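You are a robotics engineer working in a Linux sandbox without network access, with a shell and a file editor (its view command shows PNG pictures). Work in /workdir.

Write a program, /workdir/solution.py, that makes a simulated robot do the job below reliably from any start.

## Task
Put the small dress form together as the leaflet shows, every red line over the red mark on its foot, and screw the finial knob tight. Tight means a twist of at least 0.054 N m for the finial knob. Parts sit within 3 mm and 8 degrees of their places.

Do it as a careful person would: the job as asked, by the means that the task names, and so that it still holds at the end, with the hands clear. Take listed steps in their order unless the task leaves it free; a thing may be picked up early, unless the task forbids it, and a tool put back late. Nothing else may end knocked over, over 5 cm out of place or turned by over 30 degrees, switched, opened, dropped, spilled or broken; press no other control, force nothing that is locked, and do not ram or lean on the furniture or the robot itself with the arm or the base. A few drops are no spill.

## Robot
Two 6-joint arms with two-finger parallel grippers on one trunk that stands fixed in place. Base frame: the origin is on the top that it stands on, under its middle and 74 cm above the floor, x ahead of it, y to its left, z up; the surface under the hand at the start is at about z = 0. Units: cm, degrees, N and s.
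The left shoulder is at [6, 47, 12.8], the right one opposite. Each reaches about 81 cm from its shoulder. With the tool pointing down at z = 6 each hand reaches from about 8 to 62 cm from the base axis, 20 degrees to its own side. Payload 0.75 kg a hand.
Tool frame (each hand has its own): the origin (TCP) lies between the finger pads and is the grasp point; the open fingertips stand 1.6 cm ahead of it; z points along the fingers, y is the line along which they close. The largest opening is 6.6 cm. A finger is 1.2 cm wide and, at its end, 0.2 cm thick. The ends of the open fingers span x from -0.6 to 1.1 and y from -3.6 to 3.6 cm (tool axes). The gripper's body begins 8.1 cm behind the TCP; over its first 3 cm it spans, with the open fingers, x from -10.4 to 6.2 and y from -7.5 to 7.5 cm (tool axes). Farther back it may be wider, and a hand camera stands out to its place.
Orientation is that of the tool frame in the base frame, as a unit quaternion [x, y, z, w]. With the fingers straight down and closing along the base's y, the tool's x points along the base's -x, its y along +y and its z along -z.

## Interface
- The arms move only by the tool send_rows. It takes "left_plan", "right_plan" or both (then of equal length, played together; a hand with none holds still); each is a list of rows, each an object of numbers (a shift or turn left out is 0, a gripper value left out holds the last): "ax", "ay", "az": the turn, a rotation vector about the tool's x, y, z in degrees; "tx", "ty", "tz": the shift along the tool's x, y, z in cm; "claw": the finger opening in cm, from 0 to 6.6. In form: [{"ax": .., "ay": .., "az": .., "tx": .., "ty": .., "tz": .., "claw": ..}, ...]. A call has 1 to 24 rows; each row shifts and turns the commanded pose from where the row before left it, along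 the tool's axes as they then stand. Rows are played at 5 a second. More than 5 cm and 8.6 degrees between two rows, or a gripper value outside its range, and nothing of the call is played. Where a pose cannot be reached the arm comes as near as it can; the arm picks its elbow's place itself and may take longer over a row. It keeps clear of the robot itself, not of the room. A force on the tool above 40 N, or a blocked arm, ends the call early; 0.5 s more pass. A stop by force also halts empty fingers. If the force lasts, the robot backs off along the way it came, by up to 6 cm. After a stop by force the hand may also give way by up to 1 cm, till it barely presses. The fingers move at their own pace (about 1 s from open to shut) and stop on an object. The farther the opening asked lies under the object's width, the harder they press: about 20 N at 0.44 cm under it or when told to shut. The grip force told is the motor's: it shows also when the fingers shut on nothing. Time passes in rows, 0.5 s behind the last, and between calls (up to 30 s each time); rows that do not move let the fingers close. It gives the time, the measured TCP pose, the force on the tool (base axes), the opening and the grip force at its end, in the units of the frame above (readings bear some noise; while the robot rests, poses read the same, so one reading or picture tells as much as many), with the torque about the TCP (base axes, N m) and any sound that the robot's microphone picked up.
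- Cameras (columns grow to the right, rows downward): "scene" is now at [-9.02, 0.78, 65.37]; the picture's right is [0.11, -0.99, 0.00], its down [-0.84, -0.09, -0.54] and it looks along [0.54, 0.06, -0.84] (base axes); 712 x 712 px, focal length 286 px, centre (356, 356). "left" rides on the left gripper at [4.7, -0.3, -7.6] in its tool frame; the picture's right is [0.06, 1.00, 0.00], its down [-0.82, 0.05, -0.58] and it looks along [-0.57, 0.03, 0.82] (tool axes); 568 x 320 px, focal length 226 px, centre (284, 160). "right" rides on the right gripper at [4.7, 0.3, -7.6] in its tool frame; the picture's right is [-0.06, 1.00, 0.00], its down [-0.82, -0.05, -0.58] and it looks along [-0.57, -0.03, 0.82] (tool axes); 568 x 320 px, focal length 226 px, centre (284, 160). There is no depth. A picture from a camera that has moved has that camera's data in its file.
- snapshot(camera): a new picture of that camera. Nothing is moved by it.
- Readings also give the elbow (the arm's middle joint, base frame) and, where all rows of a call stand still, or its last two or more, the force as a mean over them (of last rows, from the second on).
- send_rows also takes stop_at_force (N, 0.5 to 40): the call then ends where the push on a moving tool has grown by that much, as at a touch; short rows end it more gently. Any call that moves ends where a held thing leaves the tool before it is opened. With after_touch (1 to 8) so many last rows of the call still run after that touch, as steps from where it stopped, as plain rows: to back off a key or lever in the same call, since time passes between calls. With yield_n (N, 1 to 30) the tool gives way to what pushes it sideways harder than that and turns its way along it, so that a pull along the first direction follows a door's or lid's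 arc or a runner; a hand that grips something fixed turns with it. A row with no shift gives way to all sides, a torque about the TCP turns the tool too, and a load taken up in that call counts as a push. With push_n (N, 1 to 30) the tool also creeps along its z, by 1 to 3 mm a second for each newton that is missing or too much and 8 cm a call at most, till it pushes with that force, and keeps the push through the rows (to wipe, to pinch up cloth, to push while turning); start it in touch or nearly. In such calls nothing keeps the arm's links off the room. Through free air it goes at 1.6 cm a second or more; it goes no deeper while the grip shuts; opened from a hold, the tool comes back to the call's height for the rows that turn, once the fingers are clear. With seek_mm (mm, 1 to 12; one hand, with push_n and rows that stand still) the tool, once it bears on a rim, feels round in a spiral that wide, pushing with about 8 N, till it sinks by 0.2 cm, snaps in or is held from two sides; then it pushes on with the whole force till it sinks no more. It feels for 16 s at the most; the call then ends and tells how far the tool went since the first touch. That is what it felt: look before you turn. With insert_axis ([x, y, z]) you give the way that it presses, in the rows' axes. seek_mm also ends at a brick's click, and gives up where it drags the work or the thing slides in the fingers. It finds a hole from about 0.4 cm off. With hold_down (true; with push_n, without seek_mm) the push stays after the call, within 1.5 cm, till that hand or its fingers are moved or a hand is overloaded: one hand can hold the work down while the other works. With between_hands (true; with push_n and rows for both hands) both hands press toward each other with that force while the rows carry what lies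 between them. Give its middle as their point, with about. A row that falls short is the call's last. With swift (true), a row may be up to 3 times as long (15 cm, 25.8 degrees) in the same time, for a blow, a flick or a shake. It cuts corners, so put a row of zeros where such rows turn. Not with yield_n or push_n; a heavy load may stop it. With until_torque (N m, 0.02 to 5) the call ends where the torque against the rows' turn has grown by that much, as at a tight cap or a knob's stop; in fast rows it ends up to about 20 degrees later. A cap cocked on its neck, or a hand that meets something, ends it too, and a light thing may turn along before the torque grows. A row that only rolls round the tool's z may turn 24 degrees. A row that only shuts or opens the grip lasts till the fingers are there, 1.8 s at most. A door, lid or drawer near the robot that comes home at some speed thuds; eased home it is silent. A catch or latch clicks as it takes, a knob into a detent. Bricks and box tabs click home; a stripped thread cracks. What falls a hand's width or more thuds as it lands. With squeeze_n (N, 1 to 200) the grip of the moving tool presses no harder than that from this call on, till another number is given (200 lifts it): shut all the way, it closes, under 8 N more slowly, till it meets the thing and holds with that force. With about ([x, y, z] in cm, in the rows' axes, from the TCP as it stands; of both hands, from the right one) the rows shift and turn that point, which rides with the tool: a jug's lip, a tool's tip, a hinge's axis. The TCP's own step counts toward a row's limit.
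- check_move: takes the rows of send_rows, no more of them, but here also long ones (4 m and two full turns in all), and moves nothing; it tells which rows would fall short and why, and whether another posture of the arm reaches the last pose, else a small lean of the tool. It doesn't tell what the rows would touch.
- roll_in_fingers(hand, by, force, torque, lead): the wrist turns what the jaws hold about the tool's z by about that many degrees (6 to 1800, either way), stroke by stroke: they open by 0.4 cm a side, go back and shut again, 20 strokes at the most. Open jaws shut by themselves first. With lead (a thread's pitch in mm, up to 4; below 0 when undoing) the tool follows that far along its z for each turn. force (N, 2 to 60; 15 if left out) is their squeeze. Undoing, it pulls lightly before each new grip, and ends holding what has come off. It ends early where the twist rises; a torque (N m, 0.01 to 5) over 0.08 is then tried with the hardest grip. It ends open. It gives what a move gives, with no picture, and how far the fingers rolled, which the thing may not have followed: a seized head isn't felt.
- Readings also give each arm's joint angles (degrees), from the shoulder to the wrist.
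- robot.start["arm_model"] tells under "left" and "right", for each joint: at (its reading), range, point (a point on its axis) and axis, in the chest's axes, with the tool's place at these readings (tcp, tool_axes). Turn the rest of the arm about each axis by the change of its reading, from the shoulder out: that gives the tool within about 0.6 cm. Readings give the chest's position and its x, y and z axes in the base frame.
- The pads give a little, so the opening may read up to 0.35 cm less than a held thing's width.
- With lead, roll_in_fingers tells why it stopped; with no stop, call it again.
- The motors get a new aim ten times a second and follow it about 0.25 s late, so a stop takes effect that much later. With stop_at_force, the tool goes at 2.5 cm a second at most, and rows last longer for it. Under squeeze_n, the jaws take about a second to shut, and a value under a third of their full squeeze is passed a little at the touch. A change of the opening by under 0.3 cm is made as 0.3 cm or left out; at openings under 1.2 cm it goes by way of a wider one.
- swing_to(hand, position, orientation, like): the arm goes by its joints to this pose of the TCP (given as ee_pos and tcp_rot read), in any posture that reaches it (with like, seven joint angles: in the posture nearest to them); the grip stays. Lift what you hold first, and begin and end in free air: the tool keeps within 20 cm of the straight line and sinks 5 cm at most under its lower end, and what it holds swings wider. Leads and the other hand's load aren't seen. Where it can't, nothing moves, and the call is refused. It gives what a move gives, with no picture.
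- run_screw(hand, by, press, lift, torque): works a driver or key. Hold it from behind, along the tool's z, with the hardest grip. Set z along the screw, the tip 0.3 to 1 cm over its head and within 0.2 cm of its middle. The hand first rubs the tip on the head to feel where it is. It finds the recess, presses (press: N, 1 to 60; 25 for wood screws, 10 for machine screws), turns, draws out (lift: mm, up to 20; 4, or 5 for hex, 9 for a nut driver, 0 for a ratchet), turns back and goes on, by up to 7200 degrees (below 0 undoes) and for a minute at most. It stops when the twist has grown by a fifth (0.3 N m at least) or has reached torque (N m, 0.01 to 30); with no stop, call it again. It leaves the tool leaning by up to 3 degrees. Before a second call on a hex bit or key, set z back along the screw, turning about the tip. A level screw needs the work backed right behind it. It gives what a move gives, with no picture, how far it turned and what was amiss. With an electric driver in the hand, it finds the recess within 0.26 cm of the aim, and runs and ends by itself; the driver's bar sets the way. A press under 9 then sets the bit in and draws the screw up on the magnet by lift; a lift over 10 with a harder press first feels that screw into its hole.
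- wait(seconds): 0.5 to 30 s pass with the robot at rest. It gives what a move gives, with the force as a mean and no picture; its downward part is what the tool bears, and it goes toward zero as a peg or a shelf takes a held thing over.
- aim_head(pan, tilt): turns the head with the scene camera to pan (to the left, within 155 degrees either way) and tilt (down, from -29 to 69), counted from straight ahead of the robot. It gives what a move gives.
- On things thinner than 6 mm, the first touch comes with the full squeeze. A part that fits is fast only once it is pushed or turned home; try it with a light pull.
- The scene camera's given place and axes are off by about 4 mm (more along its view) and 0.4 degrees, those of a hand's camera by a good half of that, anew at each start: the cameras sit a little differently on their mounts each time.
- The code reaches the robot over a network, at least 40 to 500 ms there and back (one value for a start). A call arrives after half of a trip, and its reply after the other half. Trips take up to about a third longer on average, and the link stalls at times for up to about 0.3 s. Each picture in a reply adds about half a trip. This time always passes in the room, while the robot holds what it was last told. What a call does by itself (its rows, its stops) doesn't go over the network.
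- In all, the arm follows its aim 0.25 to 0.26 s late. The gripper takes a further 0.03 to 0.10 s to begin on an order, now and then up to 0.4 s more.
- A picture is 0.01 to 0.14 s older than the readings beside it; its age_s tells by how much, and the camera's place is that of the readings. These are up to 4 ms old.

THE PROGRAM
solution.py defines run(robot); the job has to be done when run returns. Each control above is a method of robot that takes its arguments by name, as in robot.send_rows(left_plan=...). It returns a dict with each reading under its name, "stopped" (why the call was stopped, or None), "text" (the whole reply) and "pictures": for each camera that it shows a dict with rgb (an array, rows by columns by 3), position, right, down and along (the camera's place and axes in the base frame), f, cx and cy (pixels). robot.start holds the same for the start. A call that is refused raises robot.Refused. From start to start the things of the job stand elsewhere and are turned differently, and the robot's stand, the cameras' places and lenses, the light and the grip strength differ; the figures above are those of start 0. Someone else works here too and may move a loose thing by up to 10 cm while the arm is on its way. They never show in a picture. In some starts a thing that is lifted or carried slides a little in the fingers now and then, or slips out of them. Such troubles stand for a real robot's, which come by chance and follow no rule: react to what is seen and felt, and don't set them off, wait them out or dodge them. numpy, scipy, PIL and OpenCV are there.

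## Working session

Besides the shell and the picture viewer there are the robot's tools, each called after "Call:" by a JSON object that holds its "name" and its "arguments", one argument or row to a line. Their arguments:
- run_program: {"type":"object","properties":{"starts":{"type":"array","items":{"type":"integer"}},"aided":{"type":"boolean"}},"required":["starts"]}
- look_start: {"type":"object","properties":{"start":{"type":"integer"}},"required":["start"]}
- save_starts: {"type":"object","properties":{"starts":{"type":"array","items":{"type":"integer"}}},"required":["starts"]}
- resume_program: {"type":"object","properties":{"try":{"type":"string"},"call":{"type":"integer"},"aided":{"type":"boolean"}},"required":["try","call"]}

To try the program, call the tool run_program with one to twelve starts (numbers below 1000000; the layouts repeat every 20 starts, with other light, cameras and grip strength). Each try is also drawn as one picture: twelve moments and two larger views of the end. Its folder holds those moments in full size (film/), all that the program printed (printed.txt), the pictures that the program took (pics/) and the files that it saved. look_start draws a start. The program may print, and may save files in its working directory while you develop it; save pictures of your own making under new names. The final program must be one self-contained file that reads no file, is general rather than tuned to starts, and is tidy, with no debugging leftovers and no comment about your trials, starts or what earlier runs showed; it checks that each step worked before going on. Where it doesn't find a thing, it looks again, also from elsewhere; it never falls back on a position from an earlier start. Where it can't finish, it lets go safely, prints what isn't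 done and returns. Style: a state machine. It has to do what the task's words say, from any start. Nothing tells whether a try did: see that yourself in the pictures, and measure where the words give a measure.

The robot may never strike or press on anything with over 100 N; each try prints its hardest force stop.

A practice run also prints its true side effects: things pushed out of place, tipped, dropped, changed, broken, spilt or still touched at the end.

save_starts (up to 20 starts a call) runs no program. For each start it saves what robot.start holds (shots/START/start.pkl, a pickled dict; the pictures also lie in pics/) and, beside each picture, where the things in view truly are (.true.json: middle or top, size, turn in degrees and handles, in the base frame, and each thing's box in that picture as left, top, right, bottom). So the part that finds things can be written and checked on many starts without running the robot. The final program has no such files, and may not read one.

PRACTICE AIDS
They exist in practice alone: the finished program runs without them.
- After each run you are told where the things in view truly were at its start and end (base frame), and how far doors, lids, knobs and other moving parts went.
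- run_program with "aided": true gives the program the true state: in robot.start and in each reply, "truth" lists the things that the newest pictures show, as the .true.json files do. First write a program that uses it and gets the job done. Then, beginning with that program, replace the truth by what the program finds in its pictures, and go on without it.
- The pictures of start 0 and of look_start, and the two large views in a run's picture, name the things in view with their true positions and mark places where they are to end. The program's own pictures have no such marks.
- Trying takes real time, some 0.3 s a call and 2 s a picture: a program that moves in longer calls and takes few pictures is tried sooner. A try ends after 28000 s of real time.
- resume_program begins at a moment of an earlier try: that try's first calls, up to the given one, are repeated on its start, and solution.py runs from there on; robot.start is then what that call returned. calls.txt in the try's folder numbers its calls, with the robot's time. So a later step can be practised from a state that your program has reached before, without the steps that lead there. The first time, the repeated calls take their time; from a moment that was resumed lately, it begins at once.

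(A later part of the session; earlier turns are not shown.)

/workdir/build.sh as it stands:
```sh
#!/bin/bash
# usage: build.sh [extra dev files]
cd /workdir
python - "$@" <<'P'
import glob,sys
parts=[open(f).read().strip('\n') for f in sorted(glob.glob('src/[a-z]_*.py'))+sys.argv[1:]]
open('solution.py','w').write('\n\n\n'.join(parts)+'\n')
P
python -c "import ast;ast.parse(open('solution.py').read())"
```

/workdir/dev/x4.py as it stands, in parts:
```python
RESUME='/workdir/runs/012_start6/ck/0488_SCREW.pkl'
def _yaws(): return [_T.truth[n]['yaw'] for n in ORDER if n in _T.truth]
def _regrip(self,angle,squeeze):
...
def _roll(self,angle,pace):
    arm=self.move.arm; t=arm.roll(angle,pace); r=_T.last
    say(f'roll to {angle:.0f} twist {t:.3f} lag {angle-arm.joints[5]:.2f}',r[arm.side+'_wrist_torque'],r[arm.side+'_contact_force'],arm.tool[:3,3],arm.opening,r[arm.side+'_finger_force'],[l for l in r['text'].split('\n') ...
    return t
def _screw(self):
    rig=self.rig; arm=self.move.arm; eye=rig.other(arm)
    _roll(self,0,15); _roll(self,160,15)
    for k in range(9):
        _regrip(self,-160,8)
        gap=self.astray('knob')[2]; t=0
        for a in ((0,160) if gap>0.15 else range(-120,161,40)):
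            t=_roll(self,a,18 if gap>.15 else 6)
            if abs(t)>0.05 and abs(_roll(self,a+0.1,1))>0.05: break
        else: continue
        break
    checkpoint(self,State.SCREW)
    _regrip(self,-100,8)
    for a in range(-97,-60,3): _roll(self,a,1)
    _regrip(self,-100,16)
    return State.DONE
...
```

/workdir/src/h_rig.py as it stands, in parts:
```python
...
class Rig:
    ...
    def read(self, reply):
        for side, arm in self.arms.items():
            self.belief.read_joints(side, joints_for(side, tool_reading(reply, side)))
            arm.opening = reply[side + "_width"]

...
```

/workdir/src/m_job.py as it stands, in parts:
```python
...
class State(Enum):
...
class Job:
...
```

Call:
{"name": "resume_program", "arguments": {
  "try": "012_start6",
  "call": 488,
  "aided": true
}}

```text
start 6: the program ran to its end; ended at 854 s after 82 calls; force stops 0; side effects: form finial is still touched; picture: runs/013_start6/film.png
truly, at the start (base frame, cm): dress form foot middle [46.2, -6.4, 2.3], turned 27.0 degrees; turned column middle [22.6, 1.3, 4.8], turned -145.0 degrees; hem cage middle [22.4, 14.3, 3.0], turned -7.0 degrees; hip section middle [47.4, -22.3, 3.5], turned 85.0 degrees; waist section middle [44.2, 34.7, 3.2], turned -52.0 degrees; bust section middle [40.5, 8.9, 3.6], turned 87.0 degrees; shoulder section middle [22.3, -24.1, 3.2], turned 148.0 degrees; neck section middle [33.7, 35.2, 2.5], turned 112.0 degrees; finial knob middle [47.9, -38.2, 2.2], turned -51.0 degrees; dress form work board middle [36.6, -2.7, 0.5], turned -91.0 degrees; dress form leaflet middle [65.8, -6.4, 13.3], turned -91.0 degrees
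truly, at the end (base frame, cm): dress form foot middle [27.7, -10.6, 2.3], turned 19.0 degrees; turned column middle [27.7, -10.7, 6.4], turned -75.0 degrees; hem cage middle [27.7, -10.7, 7.0], turned -166.0 degrees; hip section middle [27.7, -10.6, 11.7], turned 12.0 degrees; waist section middle [27.7, -10.6, 15.4], turned 7.0 degrees; bust section middle [27.7, -11.1, 19.2], turned 3.0 degrees; shoulder section middle [27.7, -11.0, 23.0], turned -1.0 degrees; neck section middle [27.6, -10.8, 25.7], turned -5.0 degrees; finial knob middle [27.6, -10.8, 27.6], turned 40.0 degrees; dress form work board middle [36.6, -2.7, 0.5], turned -91.0 degrees; dress form leaflet middle [65.8, -6.4, 13.3], turned -91.0 degrees
, -0.21]']
[554 830s] roll to -91 twist 0.080 lag 1.10 [-0.06, 0.0, 0.08] [-0.9, -2.3, -0.6] [ 27.64 -10.41  28.32] 2.58 8.5 ['right_mean force: [-0.39, -1.44, 0.01]']
[555 832s] roll to -88 twist 0.090 lag 1.00 [0.09, -0.08, 0.09] [-0.6, -3.4, 0.5] [ 27.64 -10.4   28.32] 2.58 8.6 ['right_mean force: [-1.1, -2.5, -0.36]']
[556 834s] roll to -85 twist 0.110 lag 1.16 [0.01, -0.04, 0.11] [-0.2, 0.7, 0.3] [ 27.63 -10.4   28.31] 2.56 7.6 ['right_mean force: [1.03, 0.81, 1.33]']
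[557 835s] roll to -82 twist 0.110 lag 1.48 [-0.09, 0.04, 0.11] [0.3, 1.2, 2.6] [ 27.63 -10.41  28.3 ] 2.58 8.0 ['right_mean force: [0.63, 1.08, 2.12]']
[558 837s] roll to -79 twist 0.100 lag 1.48 [0.08, -0.1, 0.1] [-0.3, -0.4, 0.3] [ 27.64 -10.41  28.3 ] 2.58 7.8 ['right_mean force: [-0.52, -1.2, -0.22]']
[559 839s] roll to -76 twist 0.070 lag 1.06 [-0.11, 0.11, 0.07] [2.4, 4.1, 6.8] [ 27.64 -10.42  28.3 ] 2.58 7.9 ['right_mean force: [2.27, 3.68, 5.24]']
[560 841s] roll to -73 twist 0.110 lag 1.32 [-0.1, 0.06, 0.11] [0.4, 0.0, 3.0] [ 27.64 -10.41  28.31] 2.58 8.0 ['right_mean force: [0.67, 0.56, 3.37]']
[561 842s] roll to -70 twist 0.120 lag 1.19 [0.05, 0.0, 0.12] [1.3, 0.3, 2.4] [ 27.64 -10.41  28.31] 2.58 8.5 ['right_mean force: [0.67, 0.8, 2.25]']
[562 844s] roll to -67 twist 0.080 lag 0.80 [0.07, -0.01, 0.08] [-1.1, -1.9, 0.1] [ 27.64 -10.42  28.33] 2.48 4.9 ['right_mean force: [-0.82, -2.06, -0.21]']
[563 846s] roll to -64 twist 0.080 lag 0.82 [0.07, -0.04, 0.08] [0.2, -2.2, 0.4] [ 27.64 -10.42  28.34] 2.42 7.8 ['right_mean force: [-0.7, -2.34, -0.18]']
[564 848s] roll to -61 twist 0.050 lag 0.62 [-0.07, 0.05, 0.05] [-1.2, -2.3, 0.1] [ 27.64 -10.39  28.34] 2.35 5.8 ['right_mean force: [-0.69, -1.67, 0.33]']
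  [567] l knob n=24 share=0.49 moved=[-0.09  0.06 -0.29 -0.74  0.1  -0.25]
  [567] l neck n=56 share=0.68 moved=[ 0.04 -0.02 -0.   -0.    0.01  0.01]
  [567] l shoulder n=122 share=0.69 moved=[ 0.02  0.04  0.01 -0.    0.05  0.36]
  [568] r knob n=169 share=0.70 moved=[ 0.05 -0.06  0.22  0.72  0.32  0.27]
  [568] r neck n=86 share=0.60 moved=[ 0.02  0.01  0.01 -0.02  0.02 -0.15]
  [568] r shoulder n=135 share=0.69 moved=[ 0.03 -0.02  0.01  0.01  0.07 -0.44]
[568 850s] gap [-0.07  0.03 -0.17  0.04 -0.01] miss [ 0.16 -0.06  0.3   0.13 -0.17 -0.  ] [19.0, -75.0, -166.0, 12.0, 7.0, 3.0, -1.0, -5.0, 40.0] [27.7, -10.6, 27.6]
[570 854s] grip 2.56 16.4 miss [-0.06 -0.09  0.05  0.13 -0.13 -0.09]
[570 854s] built ['foot', 'column', 'hem cage', 'hip', 'waist', 'bust', 'shoulder', 'neck']
```

```bash
cd /workdir; grep -vE '^  \[[0-9]+\] [lr] (neck|shoulder|knob)' runs/013_start6/printed.txt | cut -c1-220 | head -90
```

```text
[489 712s] roll to 0 twist -0.008 lag 0.43 [0.1, -0.13, -0.01] [0.1, 0.1, -1.0] [ 27.62 -10.79  28.75] 2.58 33.0 ['right_mean force: [0.16, 0.68, 0.02]']
[490 715s] roll to 160 twist -0.012 lag 0.47 [-0.1, 0.07, -0.01] [2.5, 6.3, 2.9] [ 27.62 -10.82  28.75] 2.58 33.1 ['right_mean force: [2.61, 4.64, 2.73]']
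[494 720s] gap [ 0.02  0.01  0.54 -0.07 -0.43] miss [ 0.   -0.46  0.04  0.44  1.09  0.01] [19.0, -72.0, -163.0, 17.0, 16.0, 12.0, 8.0, 6.0, 125.0] [27.8, -10.6, 28.1]
[496 724s] grip 2.65 8.6 miss [-0.07 -0.   -0.1  -0.35  0.17  0.1 ]
[497 726s] roll to 0 twist 0.020 lag 0.29 [0.1, -0.05, 0.02] [-2.1, -3.7, 0.3] [ 27.54 -10.39  28.64] 2.65 8.8 ['right_mean force: [-1.04, -1.93, 0.09]']
[498 729s] roll to 160 twist 0.021 lag 0.56 [-0.12, 0.08, 0.02] [-1.5, -1.8, -1.2] [ 27.56 -10.49  28.65] 2.65 9.0 ['right_mean force: [-1.11, -2.61, -2.17]']
[502 734s] gap [ 0.03  0.02  0.46 -0.17 -1.75] miss [ 0.1  -0.03 -0.01 -0.19 -0.03 -0.  ] [19.0, -75.0, -168.0, 11.0, 7.0, 3.0, -1.0, -3.0, 169.0] [27.7, -10.6, 28.0]
[504 738s] grip 2.65 8.8 miss [-0.13  0.03 -0.01 -0.   -0.17 -0.1 ]
[505 741s] roll to 0 twist 0.020 lag 0.44 [-0.05, 0.04, 0.02] [2.2, 6.2, 1.0] [ 27.44 -10.54  28.69] 2.65 8.7 ['right_mean force: [2.64, 4.96, 1.36]']
[506 744s] roll to 160 twist 0.030 lag 0.42 [-0.14, 0.06, 0.03] [3.4, 5.6, 1.5] [ 27.45 -10.56  28.7 ] 2.65 9.3 ['right_mean force: [2.57, 4.72, 1.29]']
[510 748s] gap [ 0.02  0.03  0.38  0.42 -0.37] miss [-0.02 -0.21  0.3   0.37 -0.23 -0.  ] [19.0, -75.0, -168.0, 11.0, 7.0, 3.0, -1.0, -3.0, -147.0] [27.7, -10.6, 27.9]
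[512 752s] grip 2.65 9.3 miss [-0.07  0.04  0.07  0.07 -0.02  0.03]
[513 755s] roll to 0 twist 0.000 lag 0.25 [-0.02, -0.05, 0.0] [-1.9, -2.4, 0.5] [ 27.56 -10.42  28.63] 2.65 8.7 ['right_mean force: [-1.52, -2.29, 0.18]']
[514 758s] roll to 160 twist 0.010 lag 0.29 [0.09, -0.1, 0.01] [-2.5, -5.3, -0.9] [ 27.58 -10.41  28.63] 2.65 8.9 ['right_mean force: [-0.77, -1.71, -0.08]']
[518 763s] gap [ 0.02  0.03  0.28  0.09 -1.37] miss [ 0.02 -0.06  0.17  0.06  0.05 -0.  ] [19.0, -75.0, -168.0, 11.0, 7.0, 3.0, -1.0, -4.0, -104.0] [27.7, -10.6, 27.8]
[519 765s] grip 2.62 8.8 miss [-0.03  0.08  0.15 -0.1   0.14  0.05]
[520 768s] roll to 0 twist -0.010 lag 0.36 [0.02, -0.07, -0.01] [-0.4, -0.7, 0.7] [ 27.6  -10.41  28.63] 2.62 8.7 ['right_mean force: [-0.21, 0.65, 0.88]']
[521 771s] roll to 160 twist -0.040 lag 0.31 [-0.09, 0.02, -0.04] [-0.8, -0.2, 1.0] [ 27.61 -10.39  28.61] 2.62 8.9 ['right_mean force: [-1.27, -1.82, 0.08]']
[525 776s] gap [ 0.02  0.02  0.2  -0.02 -1.27] miss [ 0.12 -0.    0.2   0.1  -0.08 -0.  ] [19.0, -75.0, -168.0, 11.0, 7.0, 3.0, -1.0, -4.0, -62.0] [27.7, -10.6, 27.7]
[528 781s] grip 2.62 8.9 miss [ 0.11 -0.08  0.01  0.24 -0.11 -0.37]
[529 784s] roll to 0 twist 0.010 lag 0.37 [0.12, -0.07, 0.01] [0.9, 0.0, -0.3] [ 27.64 -10.74  28.45] 2.6 8.7 ['right_mean force: [0.16, 1.04, 0.19]']
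[530 786s] roll to 160 twist 0.040 lag 0.31 [0.12, -0.1, 0.04] [1.5, 1.8, -0.2] [ 27.72 -10.75  28.46] 2.6 8.9 ['right_mean force: [1.36, 2.36, 0.11]']
[534 792s] gap [ 0.03  0.01  0.14 -0.28  0.09] miss [ 0.21 -0.33  0.18  0.5  -0.23 -0.  ] [19.0, -75.0, -167.0, 11.0, 7.0, 3.0, 0.0, -3.0, -19.0] [27.7, -10.6, 27.6]
[537 797s] grip 2.6 9.0 miss [ 0.03 -0.02  0.02  0.09 -0.12 -0.12]
[538 799s] roll to -120 twist 0.030 lag 0.20 [0.04, -0.04, 0.03] [-2.0, -4.1, 0.1] [ 27.56 -10.54  28.37] 2.6 8.9 ['right_mean force: [-2.09, -3.98, 0.19]']
[539 801s] roll to -80 twist 0.040 lag 0.31 [0.0, -0.01, 0.04] [-2.9, -5.1, 0.3] [ 27.57 -10.52  28.39] 2.6 8.5 ['right_mean force: [-2.79, -4.47, -0.09]']
[540 804s] roll to -40 twist 0.030 lag 0.60 [0.13, -0.08, 0.03] [-3.7, -6.4, -0.2] [ 27.57 -10.45  28.38] 2.6 8.4 ['right_mean force: [-3.72, -6.27, 0.25]']
[541 806s] roll to 0 twist 0.020 lag 0.36 [0.06, -0.01, 0.02] [1.1, 1.9, 1.5] [ 27.59 -10.4   28.34] 2.6 8.4 ['right_mean force: [0.14, 0.56, 1.5]']
[542 808s] roll to 40 twist 0.010 lag 0.57 [0.12, -0.05, 0.01] [-1.4, -3.4, 1.2] [ 27.57 -10.43  28.3 ] 2.6 8.7 ['right_mean force: [-1.0, -1.82, 0.44]']
[543 811s] roll to 80 twist 0.020 lag 0.38 [0.04, -0.05, 0.02] [-0.5, -0.3, 0.4] [ 27.59 -10.4   28.29] 2.6 8.6 ['right_mean force: [-0.23, -0.76, 0.03]']
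[544 813s] roll to 120 twist 0.020 lag 0.47 [0.09, -0.06, 0.02] [-1.2, -0.5, -0.3] [ 27.59 -10.42  28.28] 2.6 8.8 ['right_mean force: [-0.87, -0.82, 0.12]']
[545 816s] roll to 160 twist 0.130 lag 1.31 [0.07, -0.09, 0.13] [-2.4, -3.5, 0.3] [ 27.57 -10.37  28.29] 2.62 9.6 ['right_mean force: [-1.74, -2.88, 0.0]']
[546 817s] roll to 160 twist 0.110 lag 1.42 [0.05, -0.1, 0.11] [-1.3, -3.8, -0.2] [ 27.58 -10.37  28.29] 2.62 9.5 ['right_mean force: [-1.72, -2.97, 0.32]']
[550 822s] gap [ 0.04 -0.02  0.09  0.   -0.12] miss [ 0.04 -0.01  0.03  0.16 -0.1  -0.  ] [19.0, -75.0, -167.0, 11.0, 7.0, 3.0, -1.0, -4.0, 40.0] [27.7, -10.6, 27.6]
[551 825s] grip 2.58 8.5 miss [ 0.04  0.17  0.02  0.06 -0.01 -0.  ]
[552 826s] roll to -97 twist 0.010 lag 1.00 [0.04, -0.06, 0.01] [-0.8, -1.2, 0.1] [ 27.63 -10.41  28.31] 2.58 8.0 ['right_mean force: [-0.37, -0.58, 0.16]']
[553 828s] roll to -94 twist 0.080 lag 0.84 [0.05, -0.08, 0.08] [-1.9, -3.8, -0.6] [ 27.64 -10.4   28.32] 2.58 8.4 ['right_mean force: [-2.27, -3.54, -0.21]']
[554 830s] roll to -91 twist 0.080 lag 1.10 [-0.06, 0.0, 0.08] [-0.9, -2.3, -0.6] [ 27.64 -10.41  28.32] 2.58 8.5 ['right_mean force: [-0.39, -1.44, 0.01]']
[555 832s] roll to -88 twist 0.090 lag 1.00 [0.09, -0.08, 0.09] [-0.6, -3.4, 0.5] [ 27.64 -10.4   28.32] 2.58 8.6 ['right_mean force: [-1.1, -2.5, -0.36]']
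[556 834s] roll to -85 twist 0.110 lag 1.16 [0.01, -0.04, 0.11] [-0.2, 0.7, 0.3] [ 27.63 -10.4   28.31] 2.56 7.6 ['right_mean force: [1.03, 0.81, 1.33]']
[557 835s] roll to -82 twist 0.110 lag 1.48 [-0.09, 0.04, 0.11] [0.3, 1.2, 2.6] [ 27.63 -10.41  28.3 ] 2.58 8.0 ['right_mean force: [0.63, 1.08, 2.12]']
[558 837s] roll to -79 twist 0.100 lag 1.48 [0.08, -0.1, 0.1] [-0.3, -0.4, 0.3] [ 27.64 -10.41  28.3 ] 2.58 7.8 ['right_mean force: [-0.52, -1.2, -0.22]']
[559 839s] roll to -76 twist 0.070 lag 1.06 [-0.11, 0.11, 0.07] [2.4, 4.1, 6.8] [ 27.64 -10.42  28.3 ] 2.58 7.9 ['right_mean force: [2.27, 3.68, 5.24]']
[560 841s] roll to -73 twist 0.110 lag 1.32 [-0.1, 0.06, 0.11] [0.4, 0.0, 3.0] [ 27.64 -10.41  28.31] 2.58 8.0 ['right_mean force: [0.67, 0.56, 3.37]']
[561 842s] roll to -70 twist 0.120 lag 1.19 [0.05, 0.0, 0.12] [1.3, 0.3, 2.4] [ 27.64 -10.41  28.31] 2.58 8.5 ['right_mean force: [0.67, 0.8, 2.25]']
[562 844s] roll to -67 twist 0.080 lag 0.80 [0.07, -0.01, 0.08] [-1.1, -1.9, 0.1] [ 27.64 -10.42  28.33] 2.48 4.9 ['right_mean force: [-0.82, -2.06, -0.21]']
[563 846s] roll to -64 twist 0.080 lag 0.82 [0.07, -0.04, 0.08] [0.2, -2.2, 0.4] [ 27.64 -10.42  28.34] 2.42 7.8 ['right_mean force: [-0.7, -2.34, -0.18]']
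[564 848s] roll to -61 twist 0.050 lag 0.62 [-0.07, 0.05, 0.05] [-1.2, -2.3, 0.1] [ 27.64 -10.39  28.34] 2.35 5.8 ['right_mean force: [-0.69, -1.67, 0.33]']
[568 850s] gap [-0.07  0.03 -0.17  0.04 -0.01] miss [ 0.16 -0.06  0.3   0.13 -0.17 -0.  ] [19.0, -75.0, -166.0, 12.0, 7.0, 3.0, -1.0, -5.0, 40.0] [27.7, -10.6, 27.6]
[570 854s] grip 2.56 16.4 miss [-0.06 -0.09  0.05  0.13 -0.13 -0.09]
[570 854s] built ['foot', 'column', 'hem cage', 'hip', 'waist', 'bust', 'shoulder', 'neck']
```

```bash
cd /workdir; ls runs/013_start6/ck; python - <<'P'
s=open('/workdir/dev/x4.py').read()
s=s.replace("012_start6/ck/0488_SCREW.pkl","013_start6/ck/0546_SCREW.pkl")
s=s[:s.index('def _screw')]+'''def _screw(self):
    for sq in (11,16,24,200):
        _regrip(self,-100,sq)
        for a in range(-97,-84,3): _roll(self,a,1)
    _regrip(self,-100,8)
    for a in range(-102,-116,-2): _roll(self,a,1)
    _regrip(self,-100,8)
    return State.DONE
Job.screw=_screw
'''
open('/workdir/dev/x5.py','w').write(s)
P
./build.sh dev/trace.py dev/x3.py dev/x5.py
```

```text
0488_SCREW.pkl
0546_SCREW.pkl
```

Call:
{"name": "resume_program", "arguments": {
  "try": "013_start6",
  "call": 546,
  "aided": true
}}

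```text
start 6: the program ran to its end; ended at 914 s after 73 calls; force stops 0; side effects: form finial is still touched; picture: runs/014_start6/film.png
truly, at the start (base frame, cm): dress form foot middle [46.2, -6.4, 2.3], turned 27.0 degrees; turned column middle [22.6, 1.3, 4.8], turned -145.0 degrees; hem cage middle [22.4, 14.3, 3.0], turned -7.0 degrees; hip section middle [47.4, -22.3, 3.5], turned 85.0 degrees; waist section middle [44.2, 34.7, 3.2], turned -52.0 degrees; bust section middle [40.5, 8.9, 3.6], turned 87.0 degrees; shoulder section middle [22.3, -24.1, 3.2], turned 148.0 degrees; neck section middle [33.7, 35.2, 2.5], turned 112.0 degrees; finial knob middle [47.9, -38.2, 2.2], turned -51.0 degrees; dress form work board middle [36.6, -2.7, 0.5], turned -91.0 degrees; dress form leaflet middle [65.8, -6.4, 13.3], turned -91.0 degrees
truly, at the end (base frame, cm): dress form foot middle [27.7, -10.6, 2.3], turned 19.0 degrees; turned column middle [27.7, -10.6, 6.4], turned -74.0 degrees; hem cage middle [27.7, -10.6, 7.0], turned -160.0 degrees; hip section middle [27.7, -10.5, 11.7], turned 18.0 degrees; waist section middle [27.7, -10.6, 15.4], turned 14.0 degrees; bust section middle [27.8, -11.0, 19.2], turned 12.0 degrees; shoulder section middle [27.7, -10.9, 23.0], turned 11.0 degrees; neck section middle [27.7, -10.7, 25.7], turned 14.0 degrees; finial knob middle [27.7, -10.7, 27.6], turned 59.0 degrees; dress form work board middle [36.6, -2.7, 0.5], turned -91.0 degrees; dress form leaflet middle [65.8, -6.4, 13.3], turned -91.0 degrees
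 0.09]']
  [603] l knob not in view
  [603] l neck n=62 share=0.67 moved=[ 0.03 -0.01  0.   -0.01  0.01 -0.03]
  [603] l shoulder n=123 share=0.69 moved=[-0.02  0.05  0.01  0.01  0.04  0.73]
  [604] r knob n=167 share=0.78 moved=[ 0.07 -0.07  0.22 -0.17 -0.51 -0.09]
  [604] r neck n=89 share=0.65 moved=[-0.   -0.01  0.01 -0.01 -0.01 -0.13]
  [604] r shoulder n=138 share=0.70 moved=[ 0.01  0.    0.    0.01  0.08 -0.43]
[604 892s] gap [-0.01 -0.01 -0.04 -0.45 -0.12] miss [-0.02 -0.22  0.01 -0.04 -0.04  0.  ] [19.0, -75.0, -166.0, 11.0, 7.0, 3.0, 1.0, 1.0, 45.0] [27.7, -10.7, 27.6]
[606 896s] grip 2.58 7.5 miss [ 0.02 -0.03  0.05 -0.07 -0.02  0.01]
[607 898s] roll to -102 twist -0.030 lag 0.07 [-0.12, 0.04, -0.03] [0.5, -0.5, 1.6] [ 27.58 -10.57  28.23] 2.58 7.6 ['right_mean force: [-0.49, -1.08, 0.63]']
[608 899s] roll to -104 twist -0.060 lag 0.08 [-0.13, 0.03, -0.06] [-0.2, 1.1, 2.0] [ 27.53 -10.52  28.23] 2.58 7.7 ['right_mean force: [-1.2, -2.37, 0.81]']
[609 901s] roll to -106 twist -0.010 lag 0.12 [0.16, -0.05, -0.01] [-3.1, -5.8, 0.1] [ 27.51 -10.51  28.24] 2.58 7.6 ['right_mean force: [-2.52, -4.95, 0.16]']
[610 903s] roll to -108 twist -0.010 lag 0.08 [-0.16, 0.03, -0.01] [-0.4, 0.6, 1.7] [ 27.54 -10.48  28.24] 2.58 7.5 ['right_mean force: [0.17, 0.05, 2.07]']
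[611 904s] roll to -110 twist 0.020 lag 0.15 [0.1, 0.0, 0.02] [-1.2, -2.6, 0.1] [ 27.54 -10.48  28.23] 2.58 7.5 ['right_mean force: [-1.04, -2.63, -0.04]']
[612 906s] roll to -112 twist -0.010 lag 0.20 [-0.13, 0.03, -0.01] [-0.8, -2.8, -0.4] [ 27.52 -10.51  28.22] 2.58 7.3 ['right_mean force: [-1.72, -3.42, 0.0]']
[613 907s] roll to -114 twist -0.049 lag 0.24 [-0.16, 0.04, -0.05] [1.0, 1.7, 4.1] [ 27.55 -10.45  28.22] 2.58 7.8 ['right_mean force: [1.12, 2.69, 4.53]']
  [616] l knob not in view
  [616] l neck n=59 share=0.70 moved=[-0.03  0.02 -0.01 -0.   -0.01 -0.1 ]
  [616] l shoulder n=119 share=0.65 moved=[ 0.01 -0.    0.01 -0.   -0.01  9.9 ]
  [617] r knob n=160 share=0.79 moved=[ 0.04 -0.01  0.11  0.05  0.18 -0.02]
  [617] r neck n=86 share=0.62 moved=[-0.01  0.    0.01 -0.03  0.01 -0.36]
  [617] r shoulder n=147 share=0.74 moved=[ 0.03 -0.   -0.01  0.01  0.04 -0.03]
[617 910s] gap [ 0.01 -0.01  0.01 -0.3  -0.05] miss [-0.02 -0.1   0.02 -0.   -0.23 -0.  ] [19.0, -74.0, -160.0, 18.0, 14.0, 12.0, 11.0, 14.0, 59.0] [27.7, -10.6, 27.6]
[619 914s] grip 2.6 8.2 miss [ 0.05  0.01  0.02 -0.16  0.03 -0.12]
[619 914s] built ['foot', 'column', 'hem cage', 'hip', 'waist', 'bust', 'shoulder', 'neck']
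```

```bash
cd /workdir; grep -vE '^  \[[0-9]+\] [lr] (neck|shoulder|knob)' runs/014_start6/printed.txt | sed "s/\['right_mean force[^']*'//" | cut -c1-200 | head -60
```

```text
[550 822s] gap [-0.06  0.02 -0.09  0.2   0.16] miss [ 0.13 -0.06  0.21  0.13 -0.16 -0.  ] [19.0, -75.0, -167.0, 11.0, 7.0, 3.0, -1.0, -4.0, 40.0] [27.7, -10.6, 27.6]
[556 830s] grip 2.58 9.9 miss [-0.08  0.01  0.26  0.39  0.01 -0.03]
[557 832s] roll to -97 twist -0.040 lag 0.71 [-0.07, -0.01, -0.04] [2.5, 4.8, 0.6] [ 27.42 -10.55  28.4 ] 2.58 9.9 ]
[558 834s] roll to -94 twist 0.040 lag 1.18 [-0.11, -0.01, 0.04] [3.3, 5.4, 1.4] [ 27.42 -10.56  28.43] 2.58 9.9 ]
[559 836s] roll to -91 twist 0.060 lag 1.19 [-0.13, 0.02, 0.06] [2.9, 4.4, 0.3] [ 27.4  -10.55  28.45] 2.58 9.4 ]
[560 837s] roll to -88 twist 0.150 lag 1.24 [0.15, -0.02, 0.15] [-0.4, -1.8, 0.9] [ 27.39 -10.6   28.48] 2.58 9.9 ]
[561 839s] roll to -85 twist 0.110 lag 1.18 [-0.15, 0.02, 0.11] [2.7, 4.2, 0.9] [ 27.4  -10.6   28.49] 2.56 9.5 ]
[565 842s] gap [-0.04  0.01 -0.15 -0.13  0.48] miss [-0.12 -0.22  0.51  0.78 -0.15  0.  ] [19.0, -75.0, -166.0, 11.0, 8.0, 4.0, 0.0, -1.0, 44.0] [27.7, -10.7, 27.6]
[567 845s] grip 2.54 15.6 miss [ 0.12  0.08  0.01 -0.19 -0.08 -0.1 ]
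[568 847s] roll to -97 twist 0.010 lag 0.75 [-0.09, 0.06, 0.01] [1.6, 3.6, 4.1] [ 27.61 -10.47  28.07] 2.54 15.9 ]
[569 848s] roll to -94 twist 0.001 lag 0.93 [-0.1, 0.08, 0.0] [2.7, 4.1, 5.1] [ 27.6  -10.47  28.06] 2.54 15.9 ]
[570 850s] roll to -91 twist 0.050 lag 1.12 [-0.15, 0.09, 0.05] [2.6, 6.8, 8.6] [ 27.58 -10.47  28.07] 2.54 15.8 ]
[571 852s] roll to -88 twist 0.111 lag 1.37 [-0.2, 0.08, 0.11] [2.3, 4.0, 6.7] [ 27.58 -10.48  28.06] 2.54 16.2 ]
[572 854s] roll to -85 twist 0.110 lag 1.25 [-0.01, 0.0, 0.11] [1.3, 2.5, 4.8] [ 27.57 -10.49  28.08] 2.54 15.6 ]
[576 856s] gap [-0.    0.01 -0.04 -0.46 -1.22] miss [ 0.01 -0.07 -0.26 -0.03 -0.19 -0.  ] [19.0, -75.0, -167.0, 11.0, 7.0, 2.0, -2.0, -6.0, 39.0] [27.7, -10.6, 27.6]
[582 865s] grip 2.56 19.5 miss [-0.05  0.1   0.42  0.56 -0.36  0.22]
[583 866s] roll to -97 twist -0.019 lag 0.79 [-0.06, -0.04, -0.02] [2.2, 2.1, -0.3] [ 27.46 -10.46  28.62] 2.56 19.2 ]
[584 868s] roll to -94 twist 0.011 lag 0.85 [-0.13, 0.02, 0.01] [3.9, 5.7, 3.0] [ 27.47 -10.44  28.64] 2.56 19.8 ]
[585 870s] roll to -91 twist 0.109 lag 0.95 [0.12, -0.01, 0.11] [1.4, 2.9, 1.0] [ 27.42 -10.42  28.65] 2.56 19.7 ]
[586 872s] roll to -88 twist 0.129 lag 0.97 [0.16, -0.05, 0.13] [-0.2, 0.4, 0.1] [ 27.4  -10.47  28.67] 2.54 19.4 ]
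[587 874s] roll to -85 twist 0.121 lag 1.27 [0.06, -0.08, 0.12] [1.4, 1.3, -0.3] [ 27.32 -10.45  28.67] 2.54 19.6 ]
[591 876s] gap [-0.03  0.01 -0.14 -0.01  0.27] miss [-0.19 -0.07  0.65  1.06 -0.74 -0.  ] [19.0, -75.0, -165.0, 12.0, 8.0, 4.0, 0.0, -2.0, 43.0] [27.7, -10.6, 27.6]
[595 881s] grip 2.5 33.1 miss [-0.09 -0.11  0.01 -0.49  0.3   0.  ]
[596 883s] roll to -97 twist 0.020 lag 0.46 [0.09, -0.01, 0.02] [-0.6, 0.4, -0.2] [ 27.54 -10.51  28.11] 2.5 33.1 ]
[597 885s] roll to -94 twist 0.060 lag 0.64 [-0.1, 0.09, 0.06] [1.7, 4.1, 1.3] [ 27.54 -10.52  28.12] 2.5 33.4 ]
[598 886s] roll to -91 twist 0.060 lag 0.93 [-0.09, 0.13, 0.06] [2.7, 4.2, 2.4] [ 27.54 -10.53  28.13] 2.5 33.4 ]
[599 888s] roll to -88 twist 0.110 lag 1.18 [0.0, 0.01, 0.11] [-0.2, -1.2, 0.1] [ 27.54 -10.54  28.13] 2.5 33.3 ]
[600 890s] roll to -85 twist 0.130 lag 1.46 [-0.01, 0.04, 0.13] [0.8, 2.4, 0.3] [ 27.54 -10.53  28.14] 2.5 32.9 ]
[604 892s] gap [-0.01 -0.01 -0.04 -0.45 -0.12] miss [-0.02 -0.22  0.01 -0.04 -0.04  0.  ] [19.0, -75.0, -166.0, 11.0, 7.0, 3.0, 1.0, 1.0, 45.0] [27.7, -10.7, 27.6]
[606 896s] grip 2.58 7.5 miss [ 0.02 -0.03  0.05 -0.07 -0.02  0.01]
[607 898s] roll to -102 twist -0.030 lag 0.07 [-0.12, 0.04, -0.03] [0.5, -0.5, 1.6] [ 27.58 -10.57  28.23] 2.58 7.6 ]
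[608 899s] roll to -104 twist -0.060 lag 0.08 [-0.13, 0.03, -0.06] [-0.2, 1.1, 2.0] [ 27.53 -10.52  28.23] 2.58 7.7 ]
[609 901s] roll to -106 twist -0.010 lag 0.12 [0.16, -0.05, -0.01] [-3.1, -5.8, 0.1] [ 27.51 -10.51  28.24] 2.58 7.6 ]
[610 903s] roll to -108 twist -0.010 lag 0.08 [-0.16, 0.03, -0.01] [-0.4, 0.6, 1.7] [ 27.54 -10.48  28.24] 2.58 7.5 ]
[611 904s] roll to -110 twist 0.020 lag 0.15 [0.1, 0.0, 0.02] [-1.2, -2.6, 0.1] [ 27.54 -10.48  28.23] 2.58 7.5 ]
[612 906s] roll to -112 twist -0.010 lag 0.20 [-0.13, 0.03, -0.01] [-0.8, -2.8, -0.4] [ 27.52 -10.51  28.22] 2.58 7.3 ]
[613 907s] roll to -114 twist -0.049 lag 0.24 [-0.16, 0.04, -0.05] [1.0, 1.7, 4.1] [ 27.55 -10.45  28.22] 2.58 7.8 ]
[617 910s] gap [ 0.01 -0.01  0.01 -0.3  -0.05] miss [-0.02 -0.1   0.02 -0.   -0.23 -0.  ] [19.0, -74.0, -160.0, 18.0, 14.0, 12.0, 11.0, 14.0, 59.0] [27.7, -10.6, 27.6]
[619 914s] grip 2.6 8.2 miss [ 0.05  0.01  0.02 -0.16  0.03 -0.12]
[619 914s] built ['foot', 'column', 'hem cage', 'hip', 'waist', 'bust', 'shoulder', 'neck']
```

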